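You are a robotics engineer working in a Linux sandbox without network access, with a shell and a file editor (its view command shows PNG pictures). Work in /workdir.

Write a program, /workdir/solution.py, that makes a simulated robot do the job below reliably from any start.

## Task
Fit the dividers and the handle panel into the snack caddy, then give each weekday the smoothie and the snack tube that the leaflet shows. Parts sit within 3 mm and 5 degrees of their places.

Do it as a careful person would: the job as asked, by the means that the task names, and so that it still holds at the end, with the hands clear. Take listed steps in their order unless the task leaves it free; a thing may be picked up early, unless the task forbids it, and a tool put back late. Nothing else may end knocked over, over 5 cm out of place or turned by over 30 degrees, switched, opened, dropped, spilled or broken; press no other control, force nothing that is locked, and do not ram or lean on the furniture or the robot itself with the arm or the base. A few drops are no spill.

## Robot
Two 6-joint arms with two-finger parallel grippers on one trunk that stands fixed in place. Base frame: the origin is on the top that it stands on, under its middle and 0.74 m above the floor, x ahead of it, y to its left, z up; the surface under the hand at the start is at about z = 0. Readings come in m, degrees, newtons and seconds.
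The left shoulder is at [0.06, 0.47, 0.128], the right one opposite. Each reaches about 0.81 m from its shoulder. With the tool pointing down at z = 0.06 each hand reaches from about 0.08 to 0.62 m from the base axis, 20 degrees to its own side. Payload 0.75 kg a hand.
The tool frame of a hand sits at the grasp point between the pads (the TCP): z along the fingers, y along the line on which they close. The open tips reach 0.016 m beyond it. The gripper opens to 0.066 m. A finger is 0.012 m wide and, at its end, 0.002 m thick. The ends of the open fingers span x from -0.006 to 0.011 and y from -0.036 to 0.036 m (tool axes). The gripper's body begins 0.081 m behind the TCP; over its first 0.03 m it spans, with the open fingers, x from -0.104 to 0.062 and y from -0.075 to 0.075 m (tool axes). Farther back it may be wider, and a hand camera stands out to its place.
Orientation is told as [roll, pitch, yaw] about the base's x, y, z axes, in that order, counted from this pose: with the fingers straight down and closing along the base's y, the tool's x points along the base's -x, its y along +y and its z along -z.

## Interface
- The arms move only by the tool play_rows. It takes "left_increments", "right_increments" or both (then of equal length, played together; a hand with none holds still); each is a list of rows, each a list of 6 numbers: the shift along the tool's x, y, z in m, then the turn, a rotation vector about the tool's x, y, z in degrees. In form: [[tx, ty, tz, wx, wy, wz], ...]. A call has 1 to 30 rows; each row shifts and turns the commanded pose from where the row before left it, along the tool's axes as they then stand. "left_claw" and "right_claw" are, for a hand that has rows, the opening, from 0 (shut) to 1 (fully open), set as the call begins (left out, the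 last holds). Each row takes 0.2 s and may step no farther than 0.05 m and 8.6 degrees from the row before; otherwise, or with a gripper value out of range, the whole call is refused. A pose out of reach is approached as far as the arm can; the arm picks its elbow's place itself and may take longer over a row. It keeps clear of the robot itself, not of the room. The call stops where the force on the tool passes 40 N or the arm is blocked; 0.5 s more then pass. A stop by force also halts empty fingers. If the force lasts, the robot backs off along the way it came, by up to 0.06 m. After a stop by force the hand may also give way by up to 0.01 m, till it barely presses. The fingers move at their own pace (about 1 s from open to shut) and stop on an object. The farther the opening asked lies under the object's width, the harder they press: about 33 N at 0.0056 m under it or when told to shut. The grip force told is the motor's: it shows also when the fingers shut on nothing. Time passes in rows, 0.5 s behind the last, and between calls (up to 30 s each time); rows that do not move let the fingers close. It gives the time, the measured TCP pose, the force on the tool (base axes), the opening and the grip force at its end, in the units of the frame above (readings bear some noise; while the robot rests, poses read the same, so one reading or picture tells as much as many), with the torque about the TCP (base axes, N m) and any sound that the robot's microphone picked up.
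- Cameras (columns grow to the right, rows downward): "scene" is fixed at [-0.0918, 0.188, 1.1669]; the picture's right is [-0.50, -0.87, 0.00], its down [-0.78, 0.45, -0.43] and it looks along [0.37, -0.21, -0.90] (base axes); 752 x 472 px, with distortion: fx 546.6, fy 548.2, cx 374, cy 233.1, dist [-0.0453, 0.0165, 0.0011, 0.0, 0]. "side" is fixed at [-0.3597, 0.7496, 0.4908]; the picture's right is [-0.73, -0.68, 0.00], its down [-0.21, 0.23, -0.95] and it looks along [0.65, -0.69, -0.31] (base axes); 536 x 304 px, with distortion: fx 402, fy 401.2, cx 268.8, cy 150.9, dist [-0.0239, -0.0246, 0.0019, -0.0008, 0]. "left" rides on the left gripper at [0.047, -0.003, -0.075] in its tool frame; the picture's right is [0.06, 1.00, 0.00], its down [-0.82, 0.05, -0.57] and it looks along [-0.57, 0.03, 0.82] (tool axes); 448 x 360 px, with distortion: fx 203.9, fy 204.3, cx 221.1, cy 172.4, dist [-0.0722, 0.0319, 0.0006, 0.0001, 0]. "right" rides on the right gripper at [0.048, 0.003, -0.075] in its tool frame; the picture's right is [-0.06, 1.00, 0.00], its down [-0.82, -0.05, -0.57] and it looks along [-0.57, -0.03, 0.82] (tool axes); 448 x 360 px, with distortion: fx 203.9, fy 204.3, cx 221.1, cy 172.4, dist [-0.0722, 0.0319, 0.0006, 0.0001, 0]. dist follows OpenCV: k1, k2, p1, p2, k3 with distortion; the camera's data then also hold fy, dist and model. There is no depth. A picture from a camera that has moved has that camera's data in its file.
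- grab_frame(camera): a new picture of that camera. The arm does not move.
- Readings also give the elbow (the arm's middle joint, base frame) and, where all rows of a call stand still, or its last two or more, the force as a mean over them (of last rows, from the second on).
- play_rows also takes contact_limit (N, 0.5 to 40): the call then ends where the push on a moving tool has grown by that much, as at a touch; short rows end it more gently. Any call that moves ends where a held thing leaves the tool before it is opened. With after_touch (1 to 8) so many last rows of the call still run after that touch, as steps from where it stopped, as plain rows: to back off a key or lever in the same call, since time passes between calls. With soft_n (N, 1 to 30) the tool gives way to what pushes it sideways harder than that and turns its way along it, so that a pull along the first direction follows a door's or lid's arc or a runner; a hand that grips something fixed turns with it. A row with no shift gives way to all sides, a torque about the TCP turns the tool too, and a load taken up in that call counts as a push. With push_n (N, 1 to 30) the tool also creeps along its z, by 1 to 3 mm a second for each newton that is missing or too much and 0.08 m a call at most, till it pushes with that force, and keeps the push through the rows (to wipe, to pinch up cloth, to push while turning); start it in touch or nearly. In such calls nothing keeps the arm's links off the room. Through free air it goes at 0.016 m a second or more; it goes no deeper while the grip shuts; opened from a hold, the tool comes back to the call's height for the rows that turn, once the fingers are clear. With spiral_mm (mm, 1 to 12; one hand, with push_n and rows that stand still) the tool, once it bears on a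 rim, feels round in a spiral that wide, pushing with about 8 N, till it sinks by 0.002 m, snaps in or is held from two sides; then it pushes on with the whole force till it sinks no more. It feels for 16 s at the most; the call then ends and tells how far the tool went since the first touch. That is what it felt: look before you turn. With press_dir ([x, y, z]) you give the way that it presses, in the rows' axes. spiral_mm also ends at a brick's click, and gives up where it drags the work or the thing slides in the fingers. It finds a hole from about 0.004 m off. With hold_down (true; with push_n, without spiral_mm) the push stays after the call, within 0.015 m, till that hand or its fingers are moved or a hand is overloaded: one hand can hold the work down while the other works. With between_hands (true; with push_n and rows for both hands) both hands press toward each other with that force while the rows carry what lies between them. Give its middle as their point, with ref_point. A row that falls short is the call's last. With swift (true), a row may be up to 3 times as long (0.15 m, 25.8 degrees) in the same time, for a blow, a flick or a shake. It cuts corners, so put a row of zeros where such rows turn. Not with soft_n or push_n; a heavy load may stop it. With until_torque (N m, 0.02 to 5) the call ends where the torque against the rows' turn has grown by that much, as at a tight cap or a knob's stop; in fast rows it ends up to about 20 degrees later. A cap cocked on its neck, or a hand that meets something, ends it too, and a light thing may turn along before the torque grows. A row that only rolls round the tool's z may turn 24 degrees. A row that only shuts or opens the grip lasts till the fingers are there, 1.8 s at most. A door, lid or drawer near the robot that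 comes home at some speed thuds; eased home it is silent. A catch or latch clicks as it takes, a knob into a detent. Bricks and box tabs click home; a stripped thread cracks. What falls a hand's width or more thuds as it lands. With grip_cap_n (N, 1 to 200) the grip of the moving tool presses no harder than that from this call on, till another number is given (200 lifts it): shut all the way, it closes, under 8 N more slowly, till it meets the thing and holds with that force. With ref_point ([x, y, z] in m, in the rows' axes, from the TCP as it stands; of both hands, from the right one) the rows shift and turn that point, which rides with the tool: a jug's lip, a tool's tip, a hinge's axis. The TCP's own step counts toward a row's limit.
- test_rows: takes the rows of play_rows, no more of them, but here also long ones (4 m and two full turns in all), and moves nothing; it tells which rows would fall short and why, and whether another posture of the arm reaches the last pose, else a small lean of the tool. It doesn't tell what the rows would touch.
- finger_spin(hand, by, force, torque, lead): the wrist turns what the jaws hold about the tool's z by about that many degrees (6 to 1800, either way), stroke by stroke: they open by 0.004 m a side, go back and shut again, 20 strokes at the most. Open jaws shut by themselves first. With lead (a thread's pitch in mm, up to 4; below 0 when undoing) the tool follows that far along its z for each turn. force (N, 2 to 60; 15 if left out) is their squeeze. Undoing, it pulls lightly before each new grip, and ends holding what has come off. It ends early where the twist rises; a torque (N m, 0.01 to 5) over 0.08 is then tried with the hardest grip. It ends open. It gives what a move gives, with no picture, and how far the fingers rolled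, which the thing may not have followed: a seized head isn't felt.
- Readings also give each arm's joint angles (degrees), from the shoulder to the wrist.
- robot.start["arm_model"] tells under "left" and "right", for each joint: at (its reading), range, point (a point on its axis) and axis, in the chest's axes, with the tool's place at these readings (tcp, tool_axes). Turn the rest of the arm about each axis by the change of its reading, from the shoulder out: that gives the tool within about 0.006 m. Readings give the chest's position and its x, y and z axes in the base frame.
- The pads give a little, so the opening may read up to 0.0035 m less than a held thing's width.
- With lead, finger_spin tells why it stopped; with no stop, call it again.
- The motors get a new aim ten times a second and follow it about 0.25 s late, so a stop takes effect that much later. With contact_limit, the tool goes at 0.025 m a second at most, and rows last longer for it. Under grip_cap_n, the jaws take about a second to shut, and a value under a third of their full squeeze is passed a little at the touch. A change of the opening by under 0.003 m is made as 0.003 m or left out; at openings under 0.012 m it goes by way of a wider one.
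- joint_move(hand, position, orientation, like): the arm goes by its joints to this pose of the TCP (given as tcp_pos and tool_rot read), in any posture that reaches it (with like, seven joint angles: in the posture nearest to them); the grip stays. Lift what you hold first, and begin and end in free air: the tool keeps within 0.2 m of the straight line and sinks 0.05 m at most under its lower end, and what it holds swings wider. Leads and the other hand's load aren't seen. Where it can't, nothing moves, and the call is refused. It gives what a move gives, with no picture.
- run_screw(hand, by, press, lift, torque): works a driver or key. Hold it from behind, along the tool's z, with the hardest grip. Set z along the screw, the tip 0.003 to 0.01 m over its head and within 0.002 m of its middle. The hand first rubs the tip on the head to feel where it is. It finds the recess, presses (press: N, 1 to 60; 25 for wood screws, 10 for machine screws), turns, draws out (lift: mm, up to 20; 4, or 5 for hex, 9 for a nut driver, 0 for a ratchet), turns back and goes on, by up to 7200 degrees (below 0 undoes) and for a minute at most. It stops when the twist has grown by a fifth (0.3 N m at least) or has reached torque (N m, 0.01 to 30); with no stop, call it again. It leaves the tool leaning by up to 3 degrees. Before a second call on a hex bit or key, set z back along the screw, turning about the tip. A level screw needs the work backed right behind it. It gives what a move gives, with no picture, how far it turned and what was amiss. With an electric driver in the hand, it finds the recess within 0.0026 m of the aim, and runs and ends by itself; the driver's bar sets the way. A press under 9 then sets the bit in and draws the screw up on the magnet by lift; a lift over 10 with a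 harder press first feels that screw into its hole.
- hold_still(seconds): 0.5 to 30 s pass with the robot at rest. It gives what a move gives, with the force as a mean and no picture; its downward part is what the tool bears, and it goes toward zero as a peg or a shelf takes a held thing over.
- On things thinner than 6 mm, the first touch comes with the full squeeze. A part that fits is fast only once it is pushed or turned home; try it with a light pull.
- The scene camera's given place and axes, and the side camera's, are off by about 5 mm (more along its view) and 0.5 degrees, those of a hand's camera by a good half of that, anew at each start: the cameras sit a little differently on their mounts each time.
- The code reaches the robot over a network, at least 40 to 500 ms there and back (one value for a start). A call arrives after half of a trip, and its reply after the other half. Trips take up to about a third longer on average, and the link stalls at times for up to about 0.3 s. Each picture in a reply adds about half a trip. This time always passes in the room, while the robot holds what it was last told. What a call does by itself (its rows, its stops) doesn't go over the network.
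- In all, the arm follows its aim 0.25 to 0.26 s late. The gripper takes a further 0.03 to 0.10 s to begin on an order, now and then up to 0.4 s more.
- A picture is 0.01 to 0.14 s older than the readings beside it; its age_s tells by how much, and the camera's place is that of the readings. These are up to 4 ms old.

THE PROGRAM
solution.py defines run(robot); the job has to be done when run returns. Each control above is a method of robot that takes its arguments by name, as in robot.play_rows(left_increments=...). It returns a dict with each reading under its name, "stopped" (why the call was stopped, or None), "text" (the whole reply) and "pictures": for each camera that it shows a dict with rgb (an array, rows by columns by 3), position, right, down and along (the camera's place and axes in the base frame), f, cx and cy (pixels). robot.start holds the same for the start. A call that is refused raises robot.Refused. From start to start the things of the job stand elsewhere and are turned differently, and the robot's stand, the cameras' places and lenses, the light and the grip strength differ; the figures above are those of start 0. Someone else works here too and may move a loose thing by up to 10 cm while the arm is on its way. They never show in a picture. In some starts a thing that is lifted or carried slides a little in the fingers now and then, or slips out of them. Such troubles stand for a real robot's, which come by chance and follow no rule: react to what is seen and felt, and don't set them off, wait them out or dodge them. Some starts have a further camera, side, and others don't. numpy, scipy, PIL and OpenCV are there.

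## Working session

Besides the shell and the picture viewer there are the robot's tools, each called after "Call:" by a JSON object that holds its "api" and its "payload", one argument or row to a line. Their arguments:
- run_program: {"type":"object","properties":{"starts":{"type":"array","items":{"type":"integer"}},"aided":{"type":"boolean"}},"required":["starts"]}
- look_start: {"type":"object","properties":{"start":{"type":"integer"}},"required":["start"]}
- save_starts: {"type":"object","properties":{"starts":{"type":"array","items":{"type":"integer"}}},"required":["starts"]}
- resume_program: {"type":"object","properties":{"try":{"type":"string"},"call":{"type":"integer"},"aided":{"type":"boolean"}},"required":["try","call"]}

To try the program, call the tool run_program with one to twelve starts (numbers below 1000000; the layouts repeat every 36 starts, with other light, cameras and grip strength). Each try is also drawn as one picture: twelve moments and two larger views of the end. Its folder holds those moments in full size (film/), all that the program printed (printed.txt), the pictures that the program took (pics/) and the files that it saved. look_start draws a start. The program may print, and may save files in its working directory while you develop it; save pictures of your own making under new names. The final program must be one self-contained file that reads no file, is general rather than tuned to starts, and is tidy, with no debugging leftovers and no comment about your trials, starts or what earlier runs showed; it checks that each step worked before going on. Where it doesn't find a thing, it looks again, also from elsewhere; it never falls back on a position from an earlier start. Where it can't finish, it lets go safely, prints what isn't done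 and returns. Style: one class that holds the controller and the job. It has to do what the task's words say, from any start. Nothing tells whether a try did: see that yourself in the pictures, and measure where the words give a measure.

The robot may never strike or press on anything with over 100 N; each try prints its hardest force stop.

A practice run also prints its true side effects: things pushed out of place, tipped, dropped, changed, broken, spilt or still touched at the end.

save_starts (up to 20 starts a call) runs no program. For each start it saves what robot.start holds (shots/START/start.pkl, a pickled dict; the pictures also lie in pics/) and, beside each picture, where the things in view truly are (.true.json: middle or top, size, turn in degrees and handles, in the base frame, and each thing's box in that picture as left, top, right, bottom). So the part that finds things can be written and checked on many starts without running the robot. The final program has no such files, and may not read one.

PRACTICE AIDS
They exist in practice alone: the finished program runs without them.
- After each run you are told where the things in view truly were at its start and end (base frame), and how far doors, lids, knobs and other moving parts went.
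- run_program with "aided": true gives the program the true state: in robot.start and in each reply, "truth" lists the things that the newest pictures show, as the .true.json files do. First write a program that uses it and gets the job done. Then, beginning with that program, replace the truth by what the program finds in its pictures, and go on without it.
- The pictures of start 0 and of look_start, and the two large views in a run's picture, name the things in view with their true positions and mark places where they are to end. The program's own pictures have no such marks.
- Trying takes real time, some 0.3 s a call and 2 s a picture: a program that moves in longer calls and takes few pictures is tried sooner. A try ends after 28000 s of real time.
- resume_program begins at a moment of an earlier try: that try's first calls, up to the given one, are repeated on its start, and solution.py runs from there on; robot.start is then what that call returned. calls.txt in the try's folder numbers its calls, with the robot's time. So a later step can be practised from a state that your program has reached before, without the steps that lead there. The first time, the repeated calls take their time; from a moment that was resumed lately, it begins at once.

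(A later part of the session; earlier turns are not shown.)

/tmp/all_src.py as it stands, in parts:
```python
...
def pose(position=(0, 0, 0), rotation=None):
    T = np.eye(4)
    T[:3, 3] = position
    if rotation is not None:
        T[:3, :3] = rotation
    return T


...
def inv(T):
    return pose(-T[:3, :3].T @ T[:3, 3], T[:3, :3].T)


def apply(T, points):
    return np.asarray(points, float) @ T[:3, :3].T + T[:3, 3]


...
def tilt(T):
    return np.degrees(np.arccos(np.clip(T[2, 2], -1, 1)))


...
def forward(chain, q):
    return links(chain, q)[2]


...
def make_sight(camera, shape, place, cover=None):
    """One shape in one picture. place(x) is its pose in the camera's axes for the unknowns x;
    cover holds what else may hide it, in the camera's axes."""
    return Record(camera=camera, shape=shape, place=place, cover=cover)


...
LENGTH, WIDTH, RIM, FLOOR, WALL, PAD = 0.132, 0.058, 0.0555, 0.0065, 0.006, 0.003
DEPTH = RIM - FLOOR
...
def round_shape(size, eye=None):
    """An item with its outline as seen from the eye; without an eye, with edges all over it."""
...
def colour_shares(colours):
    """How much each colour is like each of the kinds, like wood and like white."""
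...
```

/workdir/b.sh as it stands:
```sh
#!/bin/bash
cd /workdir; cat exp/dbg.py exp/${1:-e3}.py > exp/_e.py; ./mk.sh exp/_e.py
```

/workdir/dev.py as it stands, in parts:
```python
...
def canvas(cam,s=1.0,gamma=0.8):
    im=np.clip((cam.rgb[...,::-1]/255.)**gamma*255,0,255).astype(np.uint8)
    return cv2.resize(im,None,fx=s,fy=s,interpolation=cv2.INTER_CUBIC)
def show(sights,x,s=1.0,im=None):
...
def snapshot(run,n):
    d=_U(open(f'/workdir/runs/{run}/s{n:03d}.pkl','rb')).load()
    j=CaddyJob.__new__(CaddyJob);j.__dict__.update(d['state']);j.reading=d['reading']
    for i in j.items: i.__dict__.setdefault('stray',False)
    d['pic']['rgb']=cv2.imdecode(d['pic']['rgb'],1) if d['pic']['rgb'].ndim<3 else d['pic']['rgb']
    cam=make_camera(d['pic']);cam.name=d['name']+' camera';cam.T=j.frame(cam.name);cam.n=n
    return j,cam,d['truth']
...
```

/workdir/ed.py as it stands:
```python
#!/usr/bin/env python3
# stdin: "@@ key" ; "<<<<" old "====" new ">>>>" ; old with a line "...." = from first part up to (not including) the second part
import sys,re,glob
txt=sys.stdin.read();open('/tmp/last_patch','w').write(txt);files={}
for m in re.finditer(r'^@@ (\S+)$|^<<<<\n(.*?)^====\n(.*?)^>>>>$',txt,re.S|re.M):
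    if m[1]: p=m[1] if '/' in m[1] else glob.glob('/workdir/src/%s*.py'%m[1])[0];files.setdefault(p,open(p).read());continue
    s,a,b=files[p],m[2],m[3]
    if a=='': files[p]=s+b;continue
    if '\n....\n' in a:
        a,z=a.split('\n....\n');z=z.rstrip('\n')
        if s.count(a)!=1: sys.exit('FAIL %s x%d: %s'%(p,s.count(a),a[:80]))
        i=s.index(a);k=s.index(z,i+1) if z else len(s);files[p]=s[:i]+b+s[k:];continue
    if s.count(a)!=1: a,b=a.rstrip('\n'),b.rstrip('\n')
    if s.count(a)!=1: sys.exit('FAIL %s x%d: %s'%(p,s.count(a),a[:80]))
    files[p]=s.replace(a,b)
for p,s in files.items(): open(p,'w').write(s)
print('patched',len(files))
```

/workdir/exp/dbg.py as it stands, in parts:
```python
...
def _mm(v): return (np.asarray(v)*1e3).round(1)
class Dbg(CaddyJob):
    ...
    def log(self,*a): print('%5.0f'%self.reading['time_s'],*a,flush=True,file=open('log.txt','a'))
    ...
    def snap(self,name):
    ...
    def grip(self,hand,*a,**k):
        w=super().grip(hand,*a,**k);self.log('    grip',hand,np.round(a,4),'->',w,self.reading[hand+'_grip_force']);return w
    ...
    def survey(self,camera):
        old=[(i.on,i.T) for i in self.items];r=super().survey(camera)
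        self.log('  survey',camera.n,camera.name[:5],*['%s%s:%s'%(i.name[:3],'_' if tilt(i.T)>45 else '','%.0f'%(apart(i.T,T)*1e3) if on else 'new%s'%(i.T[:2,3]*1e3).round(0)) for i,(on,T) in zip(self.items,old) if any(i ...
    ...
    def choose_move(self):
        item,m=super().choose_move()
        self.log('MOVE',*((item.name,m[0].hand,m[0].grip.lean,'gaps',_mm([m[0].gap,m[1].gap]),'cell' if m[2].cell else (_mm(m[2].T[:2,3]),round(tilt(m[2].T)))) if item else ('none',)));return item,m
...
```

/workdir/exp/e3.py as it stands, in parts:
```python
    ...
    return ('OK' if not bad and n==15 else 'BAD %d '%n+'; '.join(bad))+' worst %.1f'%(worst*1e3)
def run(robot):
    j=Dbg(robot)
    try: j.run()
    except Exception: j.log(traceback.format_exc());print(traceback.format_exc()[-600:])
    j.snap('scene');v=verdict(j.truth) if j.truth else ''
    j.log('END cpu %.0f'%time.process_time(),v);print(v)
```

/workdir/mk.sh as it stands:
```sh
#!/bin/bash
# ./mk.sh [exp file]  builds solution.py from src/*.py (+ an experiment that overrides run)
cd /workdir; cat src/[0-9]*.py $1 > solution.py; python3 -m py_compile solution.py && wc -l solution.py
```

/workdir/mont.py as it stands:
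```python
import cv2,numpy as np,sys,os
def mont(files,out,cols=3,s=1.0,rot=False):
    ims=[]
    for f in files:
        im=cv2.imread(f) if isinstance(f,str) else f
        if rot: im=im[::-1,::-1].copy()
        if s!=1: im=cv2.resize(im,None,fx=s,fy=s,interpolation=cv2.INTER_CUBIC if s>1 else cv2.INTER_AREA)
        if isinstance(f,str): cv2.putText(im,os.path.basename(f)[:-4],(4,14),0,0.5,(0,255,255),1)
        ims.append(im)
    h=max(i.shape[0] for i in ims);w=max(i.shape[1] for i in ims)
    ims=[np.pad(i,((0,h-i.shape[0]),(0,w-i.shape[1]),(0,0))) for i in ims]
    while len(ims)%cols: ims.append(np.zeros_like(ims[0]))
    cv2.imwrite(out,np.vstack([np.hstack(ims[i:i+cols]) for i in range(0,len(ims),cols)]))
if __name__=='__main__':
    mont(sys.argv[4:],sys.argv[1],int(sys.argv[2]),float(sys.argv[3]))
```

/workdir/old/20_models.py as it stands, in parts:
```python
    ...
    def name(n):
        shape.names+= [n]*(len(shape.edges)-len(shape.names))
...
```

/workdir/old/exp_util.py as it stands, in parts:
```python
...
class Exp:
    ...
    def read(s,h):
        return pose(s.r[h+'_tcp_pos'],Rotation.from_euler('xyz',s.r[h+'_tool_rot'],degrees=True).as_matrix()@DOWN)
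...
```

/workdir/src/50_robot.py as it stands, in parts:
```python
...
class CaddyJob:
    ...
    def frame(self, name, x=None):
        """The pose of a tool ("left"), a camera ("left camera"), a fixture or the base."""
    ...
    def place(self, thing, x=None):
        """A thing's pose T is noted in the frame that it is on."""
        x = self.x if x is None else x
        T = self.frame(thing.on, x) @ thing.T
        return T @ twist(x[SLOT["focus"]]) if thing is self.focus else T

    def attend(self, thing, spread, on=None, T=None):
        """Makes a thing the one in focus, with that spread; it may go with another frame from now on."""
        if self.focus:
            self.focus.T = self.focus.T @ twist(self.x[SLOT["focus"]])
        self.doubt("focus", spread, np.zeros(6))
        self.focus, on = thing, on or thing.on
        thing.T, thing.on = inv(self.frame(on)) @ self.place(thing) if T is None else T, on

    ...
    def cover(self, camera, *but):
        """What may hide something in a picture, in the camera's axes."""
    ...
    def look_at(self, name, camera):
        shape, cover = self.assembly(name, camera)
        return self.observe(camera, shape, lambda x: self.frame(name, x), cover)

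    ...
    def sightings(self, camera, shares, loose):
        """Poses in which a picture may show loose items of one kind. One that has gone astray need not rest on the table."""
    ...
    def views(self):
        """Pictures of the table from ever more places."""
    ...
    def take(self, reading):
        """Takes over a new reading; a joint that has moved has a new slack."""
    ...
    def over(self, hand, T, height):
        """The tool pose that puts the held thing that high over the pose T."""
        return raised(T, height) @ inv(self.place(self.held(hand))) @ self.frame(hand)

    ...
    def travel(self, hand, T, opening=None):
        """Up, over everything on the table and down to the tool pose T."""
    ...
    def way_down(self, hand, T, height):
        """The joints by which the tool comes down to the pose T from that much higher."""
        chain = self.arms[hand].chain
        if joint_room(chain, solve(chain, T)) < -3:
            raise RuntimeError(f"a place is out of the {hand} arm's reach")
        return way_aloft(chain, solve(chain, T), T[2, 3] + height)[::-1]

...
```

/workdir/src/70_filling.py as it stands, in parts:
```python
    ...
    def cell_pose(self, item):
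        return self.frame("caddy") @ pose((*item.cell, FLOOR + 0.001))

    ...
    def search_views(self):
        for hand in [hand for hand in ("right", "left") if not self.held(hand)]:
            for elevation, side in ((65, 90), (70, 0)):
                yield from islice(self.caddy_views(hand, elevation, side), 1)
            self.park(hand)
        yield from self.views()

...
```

```bash
cd /workdir && ./ed.py <<'E'
@@ 70
<<<<
self.place(item)[2, 3] < RIM - 0.0005:
====
self.place(item)[2, 3] < RIM - 0.007:
>>>>
<<<<
                if not any(self.survey(camera) and self.choose_move()[0] for camera in chained(self.views(), self.search_views())):
====
                if not any(self.survey(camera) and self.choose_move()[0] for camera in self.views()):
                    for item in self.items:
                        item.stray = item.on != "caddy"
>>>>
@@ exp/dbg.py
<<<<
'_' if tilt(i.T)>45 else ''
====
'/%.0f/'%tilt(i.T) if tilt(i.T)%90>0.1 else '_' if tilt(i.T)>45 else '!' if i.on=='caddy' else ''
>>>>
E
python3 - <<'E'
s=open('/workdir/exp/e3.py').read()
s=s.replace("def run(robot):\n    j=Dbg(robot)",'''class Drop(Dbg):
    def insert_item(self,item,hand,spin):
        rng=self.__dict__.setdefault('rng',np.random.default_rng(int(abs(self.home[0])*1e6)))
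        if getattr(item,'dropped',0) or rng.random()<0.3: item.dropped=1;return super().insert_item(item,hand,spin)
        item.dropped=1
        if self.focus is not item: self.attend(item,np.zeros(6))
        off=rng.uniform(-1,1,2)*rng.choice([0.008,0.03,0.03]);h=rng.choice([0.14,0.14,0.18])
        self.travel(hand,forward(self.arms[hand].chain,self.way_down(hand,self.over(hand,self.cell_pose(item)@pose((*off,0))@spin,DEPTH+0.01),h-0.065)[0]))
        self.grip(hand,0.05);self.take(self.robot.hold_still(seconds=1));self.grip(hand,0,14)
        self.snap(hand);tr=self.truth;self.snap('scene');C=inv(self.frame('caddy'))
        d=[(_mm(apply(C,t['centre'])).round().tolist(),t['tilt']) for t in (self.truth if any(t['name']==item.name for t in self.truth) else tr) if t['name']==item.name]
        self.log('DROP',item.name,_mm(item.cell),_mm(off),h,d);print('DROP',item.name[:3],_mm(item.cell),d)
        raise RuntimeError('')
def run(robot):
    j=Drop(robot)''')
open('/workdir/exp/e6.py','w').write(s)
E
./b.sh e6
```

```text
patched 2
2082 solution.py
```

Call:
{"api": "run_program", "payload": {
  "starts": [2,8],
  "aided": true
}}

```text
start 2: the program ran to its end; ended at 1084 s after 596 calls; force stops 0; side effects: none; picture: runs/022_start2/film.png
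truly, at the start (base frame, m): snack caddy middle [0.309, -0.027, 0.028], turned -18.0 degrees; divider middle [0.293, 0.342, 0.034], turned 0.0 degrees; divider middle [0.293, 0.282, 0.034], turned 0.0 degrees; divider middle [0.293, 0.222, 0.034], turned 0.0 degrees; divider middle [0.293, 0.162, 0.034], turned 0.0 degrees; handle panel middle [0.408, 0.252, 0.072], turned -90.0 degrees; strawberry smoothie middle [0.378, -0.314, 0.059], turned -179.0 degrees; mango smoothie middle [0.333, -0.249, 0.059], turned -96.0 degrees; blueberry smoothie middle [0.408, -0.249, 0.059], turned -87.0 degrees; strawberry smoothie middle [0.382, -0.467, 0.059], turned -111.0 degrees; mango smoothie middle [0.408, -0.381, 0.059], turned -69.0 degrees; raisin tube middle [0.058, -0.259, 0.041], turned 28.0 degrees; pistachio tube middle [0.345, -0.392, 0.05], turned 70.0 degrees; apricot tube middle [0.255, -0.345, 0.05], turned 168.0 degrees; cashew tube middle [0.319, -0.321, 0.05], turned -57.0 degrees; almond tube middle [0.258, -0.249, 0.05], turned -108.0 degrees
truly, at the end (base frame, m): snack caddy middle [0.308, -0.025, 0.028], turned -18.0 degrees; divider middle [0.236, -0.002, 0.031], turned -108.0 degrees; divider middle [0.284, -0.018, 0.031], turned -108.0 degrees; divider middle [0.331, -0.033, 0.031], turned -108.0 degrees; divider middle [0.379, -0.048, 0.031], turned -108.0 degrees; handle panel middle [0.308, -0.025, 0.069], turned 162.0 degrees; strawberry smoothie middle [0.221, 0.029, 0.056], turned -137.0 degrees; mango smoothie middle [0.412, -0.032, 0.056], turned -27.0 degrees; blueberry smoothie middle [0.315, -0.003, 0.056], turned -51.0 degrees; strawberry smoothie middle [0.363, -0.014, 0.056], turned -68.0 degrees; mango smoothie middle [0.263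, 0.013, 0.056], turned -29.0 degrees; raisin tube middle [0.206, -0.02, 0.047], turned 16.0 degrees; pistachio tube middle [0.249, -0.031, 0.047], turned 88.0 degrees; apricot tube middle [0.304, -0.047, 0.047], turned 86.0 degrees; cashew tube middle [0.35, -0.067, 0.047], turned 54.0 degrees; almond tube middle [0.394, -0.086, 0.047], turned 62.0 degrees
266 a place is out of the right arm's reach
DROP man [-50.  26.] [([97.0, -202.0, 59.0], 0), ([-49.0, 25.0, 56.0], 0)]
322 
DROP man [100.  26.] [([67.0, 154.0, 19.0], 90), ([-50.0, 25.0, 56.0], 0)]
438 
DROP apr [  0. -26.] [([5.0, -17.0, 47.0], 0)]
572 
DROP pis [-50. -26.] [([-52.0, -21.0, 47.0], 0)]
620 
DROP cas [ 50. -26.] [([57.0, -142.0, 23.0], 96)]
667 
DROP rai [-100.  -26.] [([-57.0, -234.0, 18.0], 90)]
824 
DROP alm [100. -26.] [([103.0, -29.0, 47.0], 0)]
980 
1012 a almond tube is not where it was
1060 a almond tube is not where it was
OK worst 5.9

start 8: the program ran to its end; ended at 800 s after 396 calls; force stops 1, the hardest at 45 N; side effects: none; picture: runs/022_start8/film.png
truly, at the start (base frame, m): snack caddy middle [0.308, -0.01, 0.028], turned 10.0 degrees; divider middle [0.293, 0.342, 0.034], turned 0.0 degrees; divider middle [0.293, 0.282, 0.034], turned 0.0 degrees; divider middle [0.293, 0.222, 0.034], turned 0.0 degrees; divider middle [0.293, 0.162, 0.034], turned 0.0 degrees; handle panel middle [0.408, 0.252, 0.072], turned -90.0 degrees; strawberry smoothie middle [0.426, -0.171, 0.05], turned 136.0 degrees; mango smoothie middle [0.333, -0.389, 0.059], turned -118.0 degrees; blueberry smoothie middle [0.408, -0.249, 0.059], turned -87.0 degrees; strawberry smoothie middle [0.345, -0.55, 0.02], turned -179.0 degrees; mango smoothie middle [0.408, -0.381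, 0.059], turned -69.0 degrees; raisin tube middle [0.267, -0.395, 0.05], turned -165.0 degrees; pistachio tube middle [0.4, -0.3, 0.05], turned -90.0 degrees; apricot tube middle [0.065, -0.291, 0.041], turned 35.0 degrees; cashew tube middle [0.334, -0.197, 0.041], turned 51.0 degrees; almond tube middle [0.258, -0.229, 0.05], turned 158.0 degrees
truly, at the end (base frame, m): snack caddy middle [0.308, -0.011, 0.028], turned 11.0 degrees; divider middle [0.234, -0.025, 0.031], turned -79.0 degrees; divider middle [0.284, -0.015, 0.03], turned -79.0 degrees; divider middle [0.333, -0.006, 0.031], turned -79.0 degrees; divider middle [0.381, 0.004, 0.031], turned -79.0 degrees; handle panel middle [0.308, -0.011, 0.069], turned -169.0 degrees; strawberry smoothie middle [0.424, -0.17, 0.05], turned 132.0 degrees; mango smoothie middle [0.333, -0.389, 0.059], turned -118.0 degrees; blueberry smoothie middle [0.408, -0.249, 0.059], turned -87.0 degrees; strawberry smoothie middle [0.345, -0.55, 0.02], turned -179.0 degrees; mango smoothie middle [0.276, 0.015, 0.074], turned -32.0 degrees; raisin tube middle [0.267, -0.395, 0.05], turned -165.0 degrees; pistachio tube middle [0.4, -0.3, 0.05], turned -90.0 degrees; apricot tube middle [0.065, -0.291, 0.041], turned 35.0 degrees; cashew tube middle [0.334, -0.197, 0.041], turned 51.0 degrees; almond tube middle [0.258, -0.229, 0.05], turned 158.0 degrees
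DROP man [-50.  26.] [([-52.0, -379.0, 59.0], 0), ([-9.0, 21.0, 73.0], 94)]
293 
330 the right arm does not get to its goal
396 the right arm does not get to its goal
421 a place is out of the right arm's reach
442 a place is out of the right arm's reach
464 a place is out of the right arm's reach
486 a place is out of the right arm's reach
508 a place is out of the right arm's reach
531 a place is out of the right arm's reach
553 a place is out of the right arm's reach
575 a place is out of the right arm's reach
598 a place is out of the right arm's reach
619 a place is out of the right arm's reach
642 a place is out of the right arm's reach
664 a place is out of the right arm's reach
686 a place is out of the right arm's reach
708 a place is out of the right arm's reach
730 a place is out of the right arm's reach
752 a place is out of the right arm's reach
775 a place is out of the right arm's reach
Not done, as a place is out of the right arm's reach. Not in the caddy: blueberry smoothie, mango smoothie, strawberry smoothie, strawberry smoothie, mango smoothie, apricot tube, pistachio tube, cashew tube, raisin tube, almond tube
782 put back
BAD 15 str 207/0; man 401/0; blu 283/0; str 564/90; man 29/78; rai 343/0; pis 288/0; apr 355/0; cas 172/0; alm 261/0 worst 1.4
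```

```bash
cd /workdir && cat lg.sh; ./lg.sh 022_start2 255 270 all | cut -c1-140; ./lg.sh 022_start2 980 1084 | cut -c1-140; ./lg.sh 022_start8 293 425 all| cut -c1-150
```

```text
#!/bin/bash
# lg.sh run from to [all]
awk -v a=$2 -v b=$3 '$1>=a && $1<=b' /workdir/runs/$1/log.txt | if [ -z "$4" ]; then grep -v -E '^ *[0-9]+     (obs [0-9]+ [a-z ]+ e[0-9]+  |go|grip)'; else cat; fi | sed -E 's/ +/ /g; s/\[ /[/g; s/ \]/]/g' | cut -c1-150
 257 go right 12 [407. -250. 172.] miss [-1.1 -2.3 0.2] [0.5 0.1 0.1] F [0.0, 0.2, 2.4] o45.0
 257 survey 76 right blu:2 man:2 str:2 unknown []
 257 obs 76 right e102 0.84/61 [0.4 0.1 0.] [0.1 -0.2 0.]
 260 go right 3 [404. -249. 140.] miss [-0.9 -0.1 -0.8] [-0. 0.1 0.2] F [0.4, 0.0, 3.0] o45.0
 260 obs 77 right e104 0.84/95 [0.6 0.4 0.4] [0.1 -0.2 0.]
 261 go right 1 [404. -249. 134.] miss [-0.1 -0.7 -1.1] [0.1 0.3 0.] F [0.8, 0.2, 2.5] o45.0
 262 go right 3 [404. -249. 110.] miss [-0.1 -0.5 0.] [0.1 0.1 -0.1] F [0.5, 0.1, 2.7] o45.0
 264 grip right [0 14] -> 0.0274 12.4
 266 go right 4 [404. -249. 139.] miss [-0.7 -1. -3.7] [0. 0.2 0.1] F [0.3, 0.0, -4.2] o27.4
 266 TROUBLE RuntimeError("a place is out of the right arm's reach")
 267 grip left [0.04] -> 0.0382 0.1
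 268 grip right [0 14] -> 0.0274 12.6
 980 DROP almond tube [100. -26.] [2.1 -2.6] 0.18 [([103.0, -29.0, 47.0], 0)]
 980 TROUBLE RuntimeError('')
 988 find caddy 187 True [304.8 -26.8] -17.9
 988 STEP fill cpu 106
 988 survey 188 scene unknown ['alm']
 995 survey 189 right alm/45/:new[325. -28.] unknown []
 999 survey 190 right unknown []
 999 MOVE almond tube right -42 gaps [0.1 22.] (array([330., -320.]), 0)
 1008 survey 191 right alm/12/:67 unknown []
 1008 MOVE almond tube right 30 gaps [5.1 8.4] cell
 1012 survey 192 right unknown []
 1012 obs 192 right e54 FAILED 0.51/32 [0. 0. 0.] [0. 0. 0.]
 1012 TROUBLE RuntimeError('a almond tube is not where it was')
 1020 find caddy 193 True [305.1 -26.7] -17.9
 1020 STEP fill cpu 117
 1020 survey 194 scene unknown ['alm']
 1026 survey 195 right alm/39/:new[277. -16.] unknown []
 1031 survey 196 right unknown []
 1031 MOVE none
 1040 survey 197 scene unknown []
 1043 survey 199 scene unknown []
 1043 survey 198 right unknown []
 1047 survey 201 scene unknown []
 1047 survey 200 right alm/62/:63 unknown []
 1047 MOVE almond tube right -52 gaps [0.4 18.] (array([270., -310.]), 0)
 1047 MOVE almond tube right -52 gaps [0.4 18.] (array([270., -310.]), 0)
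 1060 survey 202 right unknown []
 1060 obs 202 right e54 FAILED 0.45/48 [0. 0. 0.] [0. 0. 0.]
 1060 TROUBLE RuntimeError('a almond tube is not where it was')
 1067 find caddy 203 True [305. -26.4] -17.8
 1067 STEP fill cpu 137
 1067 survey 204 scene unknown ['alm']
 1074 survey 205 right alm!:new[100. -26.] unknown []
 1078 survey 206 right unknown []
 1084 END cpu 139 OK worst 5.9
 293 grip right [0 14] -> 0.0 7.8
 293 DROP mango smoothie [-50. 26.] [0.2 6.8] 0.14 [([-52.0, -379.0, 59.0], 0), ([-9.0, 21.0, 73.0], 94)]
 293 TROUBLE RuntimeError('')
 294 grip left [0.04] -> 0.0381 0.0
 295 grip right [0 14] -> 0.0 7.4
 297 grip right [0.02] -> 0.02 0.0
 302 go right 23 [300. -470. 300.] miss [-0.6 -0.9 -0.3] [0.1 -0.1 0.4] F [3.4, 0.2, 3.6] o20.0
 302 obs 80 scene e324 0.77/246 [0. -0. 0.] [-0. 0. -0.]
 302 find caddy 80 True [312.9 -8.7] 11.3
 302 STEP fill cpu 28
 302 obs 81 scene e324 0.76/244 [-0. 0. 0.] [0. 0. -0.]
 302 survey 81 scene blu:0 str:0 str_:0 man:0 apr:3 pis:3 cas:9 rai:0 alm:0 unknown ['man']
 310 go right 17 [318. -68. 218.] miss [-1.6 -1. -0.7] [-0.2 0.3 0.1] F [-3.7, -5.9, -3.3] o65.9
 310 obs 82 right e324 0.75/471 [-0.9 0.2 0.5] [0.2 0.1 0.1]
 310 survey 82 right unknown ['man']
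 315 go right 12 [273. -25. 222.] miss [2.7 -0.8 0.7] [-0.3 -0.1 0.] F [-2.5, -4.4, -2.2] o65.9
 315 obs 83 right e324 0.69/399 [-0.1 -0.4 1.6] [0.1 -0.1 -0.]
 315 survey 83 right blu:3 man_:new[253. 2.] pis:4 cas:2 alm:2 unknown []
 315 MOVE mango smoothie right -90 gaps [8.1 15.8] (array([545.4, -284.6]), 90)
 327 go right 25 [297. 9. 142.] miss [0.2 1.3 12.] [1.2 0.7 -0.2] F [-1.1, -1.2, 13.4] o55.9
 327 obs 84 right e324 0.76/334 [-1.2 -0.1 0.6] [-0.4 0.1 -0.]
 327 survey 84 right man_:2 unknown []
 327 obs 84 right e104 0.71/61 [-3.8 -0.1 1.] [0.3 2.4 0.]
 330 go right 3 [299. 9. 113.] miss [-1.2 2.8 41.6] [3.1 2.1 -0.7] F [-5.6, -9.6, 37.9] ADRIFT o56.2
 330 TROUBLE RuntimeError('the right arm does not get to its goal')
 331 grip left [0.05] -> 0.0459 0.0
 332 grip right [0.06] -> 0.0625 0.0
 334 go right 3 [298. 15. 190.] miss [-3.7 -0.5 48.7] [4.4 2.8 -0.6] F [-3.6, -5.8, -3.0] ADRIFT o58.8
 340 go right 25 [300. -470. 300.] miss [0.7 0.3 -3.] [0.2 0.5 0.1] F [3.0, 1.1, 2.2] o58.8
 340 obs 85 scene e324 0.80/235 [0.1 -0. -0.1] [-0. -0. -0.]
 340 find caddy 85 True [312.9 -8.5] 11.3
 340 STEP fill cpu 39
 340 obs 86 scene e324 0.79/233 [0. -0. -0.1] [-0. 0. -0.]
 340 survey 86 scene blu:2 str:0 str_:0 man:0 apr:4 pis:4 cas:2 rai:0 alm:2 unknown []
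 348 go right 17 [318. -67. 218.] miss [1. -1. -3.3] [-0.4 0.5 -0.1] F [-4.0, -4.7, -1.8] o65.9
 348 obs 87 right e324 0.81/501 [0.4 -0.6 1.4] [-0.3 -0.2 0.]
 348 survey 87 right unknown []
 354 go right 12 [273. -23. 222.] miss [-0.1 -0. -0.9] [-0. 0.3 -0.4] F [-3.0, -8.6, -4.2] o65.9
 354 obs 88 right e324 FAILED 0.76/408 [0. 0. 0.] [0. 0. 0.]
 354 survey 88 right blu:2 man_:4 pis:4 cas:2 alm:2 unknown []
 354 MOVE strawberry smoothie right 20 gaps [22. 4.] cell
 360 go right 15 [432. -169. 163.] miss [1.2 -0.9 0.7] [0.1 -0.2 0.3] F [0.5, 0.4, 1.8] o44.8
 360 obs 89 right e324 0.80/181 [0.1 1.7 -0.3] [0.1 0.1 -0.]
 360 survey 89 right str:1 unknown []
 360 obs 89 right e104 0.83/84 [0.3 -0. 0.2] [0. -0.2 0.]
 363 go right 3 [432. -169. 134.] miss [-1.3 -0.8 -0.2] [-0.1 0. 0.1] F [1.1, -0.6, 1.8] o44.8
 363 obs 90 right e104 0.85/105 [0.6 0. 0.1] [0.2 -0.2 0.]
 365 go right 1 [432. -169. 128.] miss [-0. 0.6 -0.5] [0.1 0.1 -0.3] F [-0.9, -0.2, 2.3] o44.8
 366 go right 3 [432. -169. 104.] miss [-0.2 0.4 0.2] [0. 0. -0.1] F [-0.2, 1.0, 2.3] o44.8
 368 grip right [0 14] -> 0.0274 13.1
 370 go right 4 [432. -168. 134.] miss [-0.7 -1. -2.9] [-0. 0.6 0.2] F [0.2, 1.0, -4.0] o27.4
 374 go right 16 [352. 28. 250.] miss [-3. 1.9 0.5] [-0.1 -0.2 -0.2] F [-2.6, -3.4, -1.4] o27.4
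 374 obs 91 right e324 0.71/75 [-0.1 -0.7 0.8] [-0. -0.1 0.2]
 374 obs 91 right e104 0.67/84 [1.9 -0.3 0.] [-0.2 -0.8 -0.]
 374 foot [-1.3 11.2 139.2] tilt 4.9
 376 go right 5 [356. 33. 171.] miss [5.6 -1.4 9.2] [0.5 -1.3 0.2] F [6.3, 9.0, 6.2] o27.4
 376 obs 92 right e324 0.73/175 [-1.6 -1.2 1.8] [0.2 0.1 0.]
 376 obs 92 right e104 0.80/93 [-1. -0.1 0.8] [-0.1 0.4 0.]
 376 foot [7.9 4.6 69.2] tilt 1.0
 378 go right 2 [357. 26. 166.] miss [3.5 -3.8 2.1] [0.2 0.1 0.4] F [0.8, 1.2, 0.1] o27.8
 379 go right 1 [357. 26. 166.] miss [0.1 -0.4 -4.1] [-0.2 0.7 0.3] F [-3.0, -5.2, -2.3] o27.4
 380 go right 1 [357. 26. 166.] miss [0.4 -0.8 -6.1] [-0.1 0.8 0.3] F [4.6, 6.5, 1.0] o27.4
 380 obs 93 right e324 0.66/244 [-0.4 -0.3 -0.] [0.1 0. 0.1]
 380 obs 93 right e104 FAILED 0.39/44 [0. 0. 0.] [0. 0. 0.]
 380 foot [-0.4 -1.6 49.9] tilt 0.8
 382 go right 1 [356. 26. 165.] miss [-0.3 -0.8 -7.1] [-0.2 1. 0.1] F [5.6, 8.4, 1.2] o27.4
 383 go right 1 [356. 26. 165.] miss [0.1 0.5 -6.] [-0.2 0.4 0.1] F [4.1, 6.1, -0.4] o27.4
 384 go right 1 [356. 26. 165.] miss [-0.4 -0.2 -3.8] [-0.1 0.3 -0.1] F [3.8, 4.7, -1.9] o27.4
 386 go right 5 [356. 26. 145.] miss [0.5 0.6 11.4] [0.3 -1.2 -0.1] F [3.8, 3.8, 7.1] o27.4
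 386 obs 94 right e324 0.72/270 [-0.6 -0.5 1.] [0.1 0.1 0.]
 386 obs 94 right e104 FAILED 0.54/58 [0. 0. 0.] [0. 0. 0.]
 386 foot [2.6 2.5 45.5] tilt 1.2
 388 go right 1 [356. 26. 169.] miss [-1.1 -1.3 0.5] [-0. 0.1 -0.] F [-5.7, -7.9, -3.5] o27.4
 388 obs 95 right e324 0.70/231 [-0.2 0.5 0.3] [0.1 0. -0.]
 388 obs 95 right e104 0.72/75 [24.7 -1. 3.3] [-0.5 -15.3 -0.2]
 388 foot [10.9 19.3 62.6] tilt 14.7
 390 go right 3 [356. 26. 166.] miss [-0.4 -0.8 0.6] [0. -0.1 0.3] F [-5.6, -9.9, -5.8] o27.4
 391 go right 1 [356. 27. 167.] miss [-0.1 0.1 2.9] [0.3 -0.4 -0.] F [0.5, 1.5, -0.1] o27.4
 392 go right 1 [356. 27. 170.] miss [-0.8 -0.6 3.4] [-0. -0. 0.] F [-2.3, -5.8, -1.8] o27.4
 392 obs 96 right e324 0.67/282 [0.1 2.7 0.] [0.3 -0.1 -0.5]
 392 obs 96 right e104 0.74/75 [-0.1 -0.3 -0.] [-0.2 0. -0.]
 392 foot [0.9 0.5 64.] tilt 2.2
 394 go right 1 [355. 25. 173.] miss [-0.4 -0.6 1.1] [-0. 0.1 -0.1] F [-0.3, 0.6, -0.4] o27.4
 395 go right 1 [355. 25. 174.] miss [0. -0.1 -5.] [-0.1 0.6 0.1] F [0.1, 0.9, -1.7] o27.4
 396 go right 1 [355. 25. 169.] miss [0.2 -0.1 -9.2] [-0.2 0.8 -0.] F [4.9, 8.2, 0.8] ADRIFT o27.4
 396 TROUBLE RuntimeError('the right arm does not get to its goal')
 397 grip left [0.05] -> 0.054 0.1
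 398 grip right [0 14] -> 0.0274 12.9
 400 go right 7 [345. 8. 279.] miss [1.5 0.2 -2.] [-0. 0.3 0.1] F [2.3, 2.9, -2.0] ADRIFT o27.4
 408 go right 26 [300. -470. 300.] miss [2.6 1.3 0.6] [-0.1 0.3 -0.2] F [3.2, 0.5, 2.0] o27.4
 408 obs 97 scene e324 0.76/226 [0. -0. -0.] [-0. 0. -0.]
 408 find caddy 97 True [313.3 -8.4] 11.3
 408 STEP fill cpu 49
 408 obs 98 scene e324 0.74/223 [0. -0. -0.] [-0. 0. 0.]
 408 survey 98 scene blu:3 str_:1 man:1 apr:3 pis:4 cas:2 rai:1 alm:2 unknown []
 416 go left 17 [303. 49. 217.] miss [0.8 -1.3 -3.6] [0.2 0.4 0.3] F [-3.0, 7.4, -2.8] o65.9
 416 obs 99 left e324 0.56/304 [-0.2 -1.4 -0.1] [-0.2 0.1 0.1]
 416 survey 99 left blu:1 man/75/:30 man:2 pis:2 cas:2 rai:3 alm:4 unknown []
 421 go left 10 [275. 7. 221.] miss [2.3 1.8 0.3] [-0.4 -0.4 -0.2] F [-3.0, 9.4, -4.6] o65.9
 421 obs 100 left e324 0.61/309 [0.4 -0.8 -0.5] [0. -0. 0.1]
 421 survey 100 left man/74/:5 alm:2 unknown []
 421 MOVE strawberry smoothie right 20 gaps [22. 3.4] cell
 421 TROUBLE RuntimeError("a place is out of the right arm's reach")
 423 grip left [0.07] -> 0.0659 0.0
 424 grip right [0 14] -> 0.0274 12.5
```

```bash
cd /workdir && cat > t49.py <<'E'
# offers for strays: t49.py RUN n...
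exec(open("dev.py").read())
run=sys.argv[1];ims=[]
for n in map(int,sys.argv[2:]):
    j,cam,tr=snapshot(run,n);j.look_at('caddy',cam);s=1.4;im=canvas(cam,s)
    shares=colour_shares(cam.channels-j.white[cam.name])
    for it in [i for i in j.items if i.stray and i.on in(None,'base')]:
        loose=[i for i in j.items if i.name==it.name and i.on in(None,'base')]
        real=fit_item;fits=[]
        def fit_item(*a): f=real(*a);fits.append(f);return f
        t0=time.time();offers=j.sightings(cam,shares,loose);fit_item=real
        offers=sorted([o for o in offers if o.item is it],key=lambda o:-o.worth);print(n,it.name,'%.1fs'%(time.time()-t0))
        for k,o in enumerate(offers[:3]):
            f=next(f for f in fits if f.T is o.T);m=apply(o.T,(0,0,it.size.height/2))
            c=min([(round(np.linalg.norm(m-t['centre'])*1e3),t['tilt']) for t in tr if t['name']==it.name] or [0])
            print('   worth %.2f score %.2f/%d tilt %.0f z %.0f'%(o.worth,f.score,f.support,tilt(o.T),m[2]*1e3),'true',c)
            if k==0: show([make_sight(cam,round_shape(it.size,apply(inv(o.T),cam.T[:3,3])),lambda z: inv(cam.T)@o.T,j.cover(cam,*loose))],np.zeros(6),s,im)
    ims.append(cv2.resize(im,(627,504))[:400])
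while len(ims)%2: ims.append(ims[0]*0)
cv2.imwrite('v/a.png',np.vstack([np.hstack(ims[i:i+2]) for i in range(0,len(ims),2)]))
E
python3 t49.py 022_start2 189 190 195 200 > /tmp/o1; cp v/a.png v/b.png; cat /tmp/o1; python3 t49.py 022_start8 82 83; python3 -c "
import cv2,numpy as np
cv2.imwrite('v/a.png',np.vstack([cv2.imread('v/b.png'),cv2.imread('v/a.png')]))"
```

```text
189 almond tube 0.8s
   worth 0.76 score 0.56/31 tilt 45 z 103 true (112, 0)
   worth 0.69 score 0.53/35 tilt 69 z 129 true (127, 0)
   worth 0.55 score 0.36/20 tilt 41 z 125 true (140, 0)
190 almond tube 0.7s
   worth 0.73 score 0.82/13 tilt 176 z 53 true (167, 0)
   worth 0.63 score 0.67/35 tilt 23 z 87 true (159, 0)
   worth 0.51 score 0.47/18 tilt 0 z 66 true (190, 0)
195 almond tube 0.7s
   worth 0.85 score 0.69/26 tilt 39 z 83 true (124, 0)
   worth 0.62 score 0.46/24 tilt 60 z 114 true (138, 0)
   worth 0.51 score 0.35/18 tilt 35 z 115 true (136, 0)
200 almond tube 0.6s
   worth 0.83 score 0.62/15 tilt 42 z 114 true (155, 0)
   worth 0.81 score 0.61/15 tilt 37 z 102 true (153, 0)
   worth 0.78 score 0.54/14 tilt 42 z 104 true (140, 0)
82 mango smoothie 0.4s
   worth 0.34 score 0.54/9 tilt 116 z 107 true (217, 94)
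   worth 0.26 score 0.40/4 tilt 131 z 64 true (268, 94)
   worth 0.12 score 0.42/3 tilt 104 z 24 true (250, 94)
83 mango smoothie 0.5s
   worth 1.06 score 0.76/47 tilt 90 z 75 true (3, 94)
   worth 0.99 score 0.69/44 tilt 90 z 54 true (24, 94)
   worth 0.98 score 0.76/46 tilt 90 z 76 true (3, 94)
```

View /workdir/v/a.png

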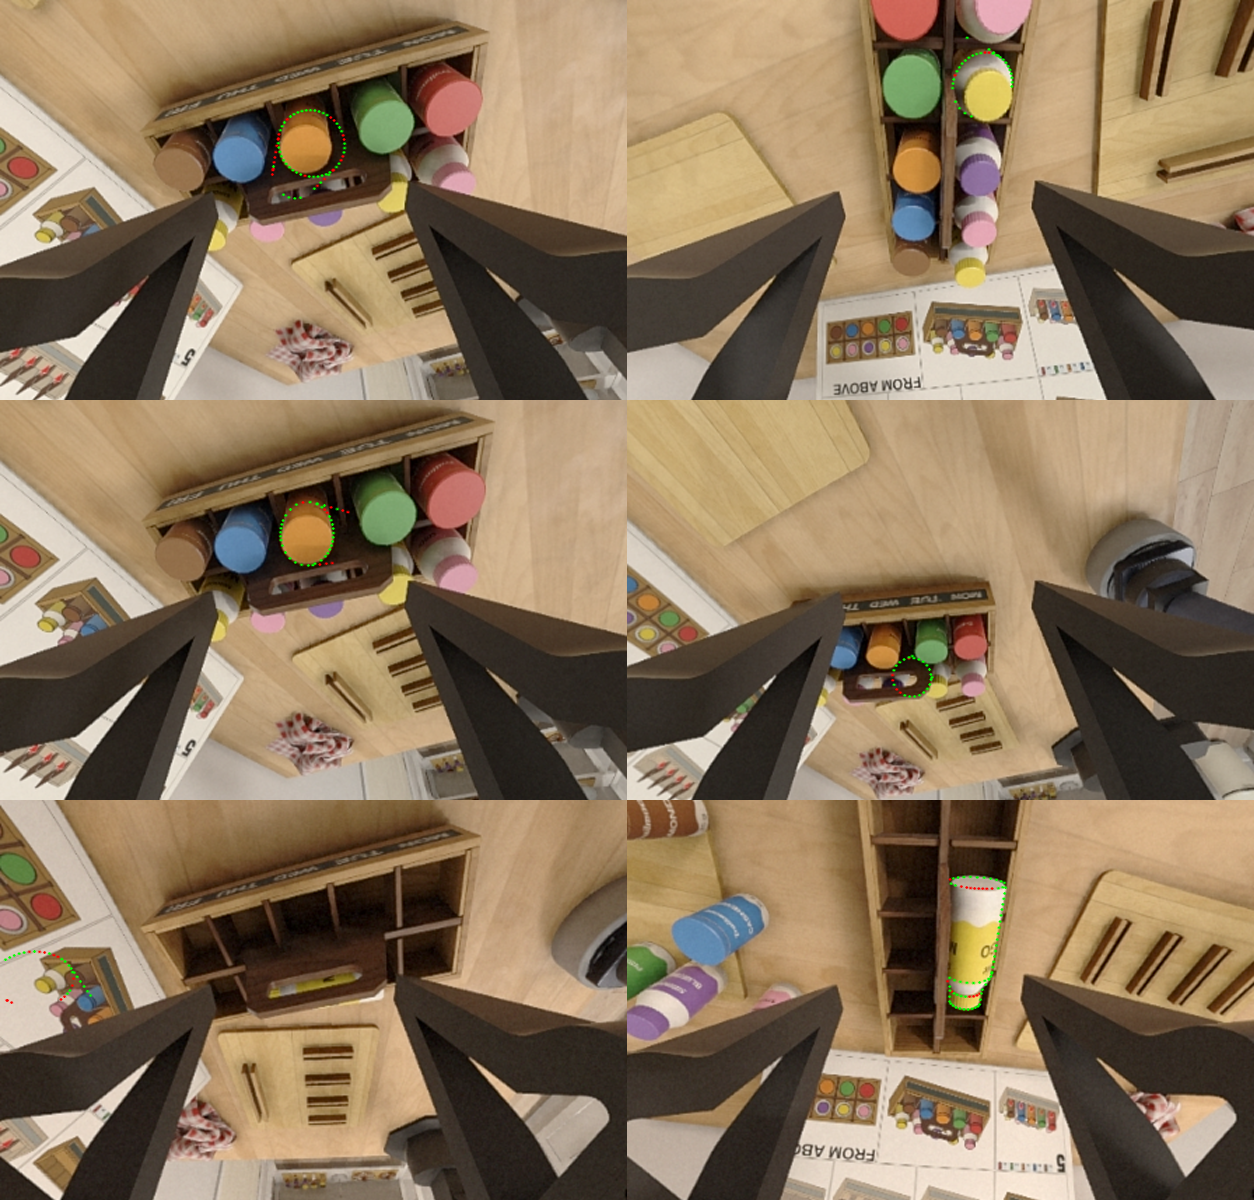

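```bash
cd /workdir && sed -n '/def sightings/,/def surprise/p' src/50_robot.py; sed -n '/def item_guesses/,/def fit_item/p' src/30_scene.py; cat t27.py
```

```text
    def sightings(self, camera, shares, loose):
        """Poses in which a picture may show loose items of one kind. One that has gone astray need not rest on the table."""
        kind, size, cover, offers = loose[0].name, loose[0].size, self.cover(camera, *loose), []
        twins = [apply(self.place(thing), edge_points(thing.shape)) for thing in self.contents() if thing.name == kind]
        own, evidence = kind_evidence(camera, shares, kind, cover, twins)
        seeds, strays = colour_seeds(camera, own), [item for item in loose if item.stray and "scene" not in camera.name]
        noted = [self.place(item) for item in loose if item.on and not item.stray]
        for items, ground, poses in ((loose, self.ground, noted), (strays, None, ())):
            for share, T in item_guesses(camera, seeds, evidence, size, ground, 2 + 2 * len(items), poses) if seeds and items else ():
                fit = fit_item(camera, size, T, cover, bool(ground))
                worth = min(share, 0.7) + fit.score * min(1, fit.support / 15) - (0 if ground else 0.25)
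                ray = apply(fit.T, (0, 0, size.height / 2)) - camera.T[:3, 3]
                offers += [Record(item=item, worth=worth - self.surprise(item, fit.T), T=fit.T, ray=ray) for item in items]
        return offers

    def surprise(self, item, T):
def item_guesses(camera, seeds, evidence, size, ground, count, noted=()):
    """The noted poses and those that best explain a colour's patches, each with the share of it that is seen. With
    ground(stances), the heights on which things would rest (nan where none can be), it stands or lies; else it is anyhow."""
    def value(stances):
        if ground:
            stances[:, 2] = np.nan_to_num(ground(stances), nan=-1) + resting_height(size, stances[0, 4])
        match, area, shown = paint_match(camera, evidence, size, stances)
        possible = (abs(stances[:, 2] - 0.08) < 0.07) & (shown > (0.6 if ground else 0.3) * area)
        return np.where(possible, match, -1e6), match / (area if ground else np.maximum(shown, 0.5 * area))

    def rated(stances):
        return [(seen, item_pose(size, stance)) for match, seen, stance in zip(*value(stances), stances) if match > 0 and seen > 0.15]

    rng, found, headings = np.random.default_rng(0), [], range(0, 360, 30)
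    resting = [((0.04, 0.06, 0.08, 0.1), (0,), 0), ((0.035, 0.06), headings, 90)]
    anyhow = [((0.05, 0.08, 0.11), headings if angle % 180 else (0,), angle) for angle in range(0, 181, 45)]
    for levels, headings, angle in resting if ground else anyhow:
        stances = np.array([(*point, heading, angle) for z in levels for point in on_level(camera, seeds, z) for heading in headings])
        spread = np.array((1, 1, 0, 1500, 0) if ground else (1, 1, 1.5, 1500, 1000))
        for number, step in ((80, 0.01), (50, 0.005), (40, 0.0025), (40, 0.0012)):
            order = np.argsort(-value(stances)[0])[:number]
            tries = stances[order, None] + rng.normal(size=(len(order), 12, 5)) * step * spread
            tries[:, 0] = stances[order]
            stances = tries[np.arange(len(tries)), value(tries.reshape(-1, 5))[0].reshape(len(tries), -1).argmax(1)]
        found += rated(stances)
    distinct = []
    for guess in sorted(found, key=lambda guess: -guess[0]):
        if all(apart(guess[1], other[1]) > 0.018 for other in distinct):
            distinct.append(guess)
    return distinct[:count] + [guess for T in noted for guess in rated(stance_of(size, T)[None])]


def fit_item(camera, size, T, cover, resting):
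# kinematic dry run of the filling on true layouts
from dev import *
import dev
PLANK=dict(zip([(x,0.026) for x in (-.1,-.05,0,.05,.1)],['strawberry smoothie','mango smoothie','blueberry smoothie','strawberry smoothie','mango smoothie']))
PLANK.update(zip([(x,-0.026) for x in (-.1,-.05,0,.05,.1)],['raisin tube','pistachio tube','apricot tube','cashew tube','almond tube']))
def truejob(s):
    j=CaddyJob.__new__(CaddyJob);j.__dict__.update(dev._U(open(f'/tmp/job{s}.pkl','rb')).load());tr=truth(s)
    for a in j.arms.values(): a.chain.wall=j.x[SLOT['table']][1]-0.6
    cad=[t for t in tr if 'caddy' in t['name']][0];j.x[SLOT['caddy']]=(*cad['centre'][:2],cad['yaw'])
    if s==14: j.x[SLOT['board']]=(0.333,-0.348,0)
    old=j.items;j.items=[];j.focus=None;used=set()
    for cell in CELLS:
        n=PLANK[cell];size=SMOOTHIE if 'smoo' in n else TUBE
        k,t=next((k,t) for k,t in enumerate(tr) if t['name']==n and k not in used);used.add(k)
        ly=t['tilt']>45;c=t['centre']
        T=item_pose(size,(c[0],c[1],t['yaw']-90),ly,c[2]-(size.radius if ly else size.height/2))
        j.items.append(Record(name=n,size=size,shape=round_shape(size),on='base',T=T,cell=cell,missed=[],failed=[],moved=False))
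    return j
if __name__=='__main__':
  for s in map(int,sys.argv[1:]):
    j=truejob(s);t0=time.time()
    for p,seat in zip(j.parts,SEATS): p.on,p.T='caddy',seat
    out=[]
    for n in range(30):
        todo=[i for i in j.items if i.on!='caddy']
        if not todo: break
        it,mv=j.choose_move()
        if not mv: out.append('STUCK '+str([i.name[:3] for i in todo]));break
        a,b,g=mv
        out.append('%s%s%d:%.0f/%.0f%s'%(it.name[:3],'' if a.hand=='right' else 'L',a.grip.lean,a.gap*1e3,b.gap*1e3,'' if g.cell else '>%s(%.2f,%.2f)'%('ly' if tilt(g.T)>45 else 'up',*g.T[:2,3])))
        it.moved=True;it.on,it.T=('caddy',pose((*it.cell,FLOOR))) if g.cell else ('base',g.T)
    print(s,'%.0fs'%(time.time()-t0),' '.join(out),flush=True)
```

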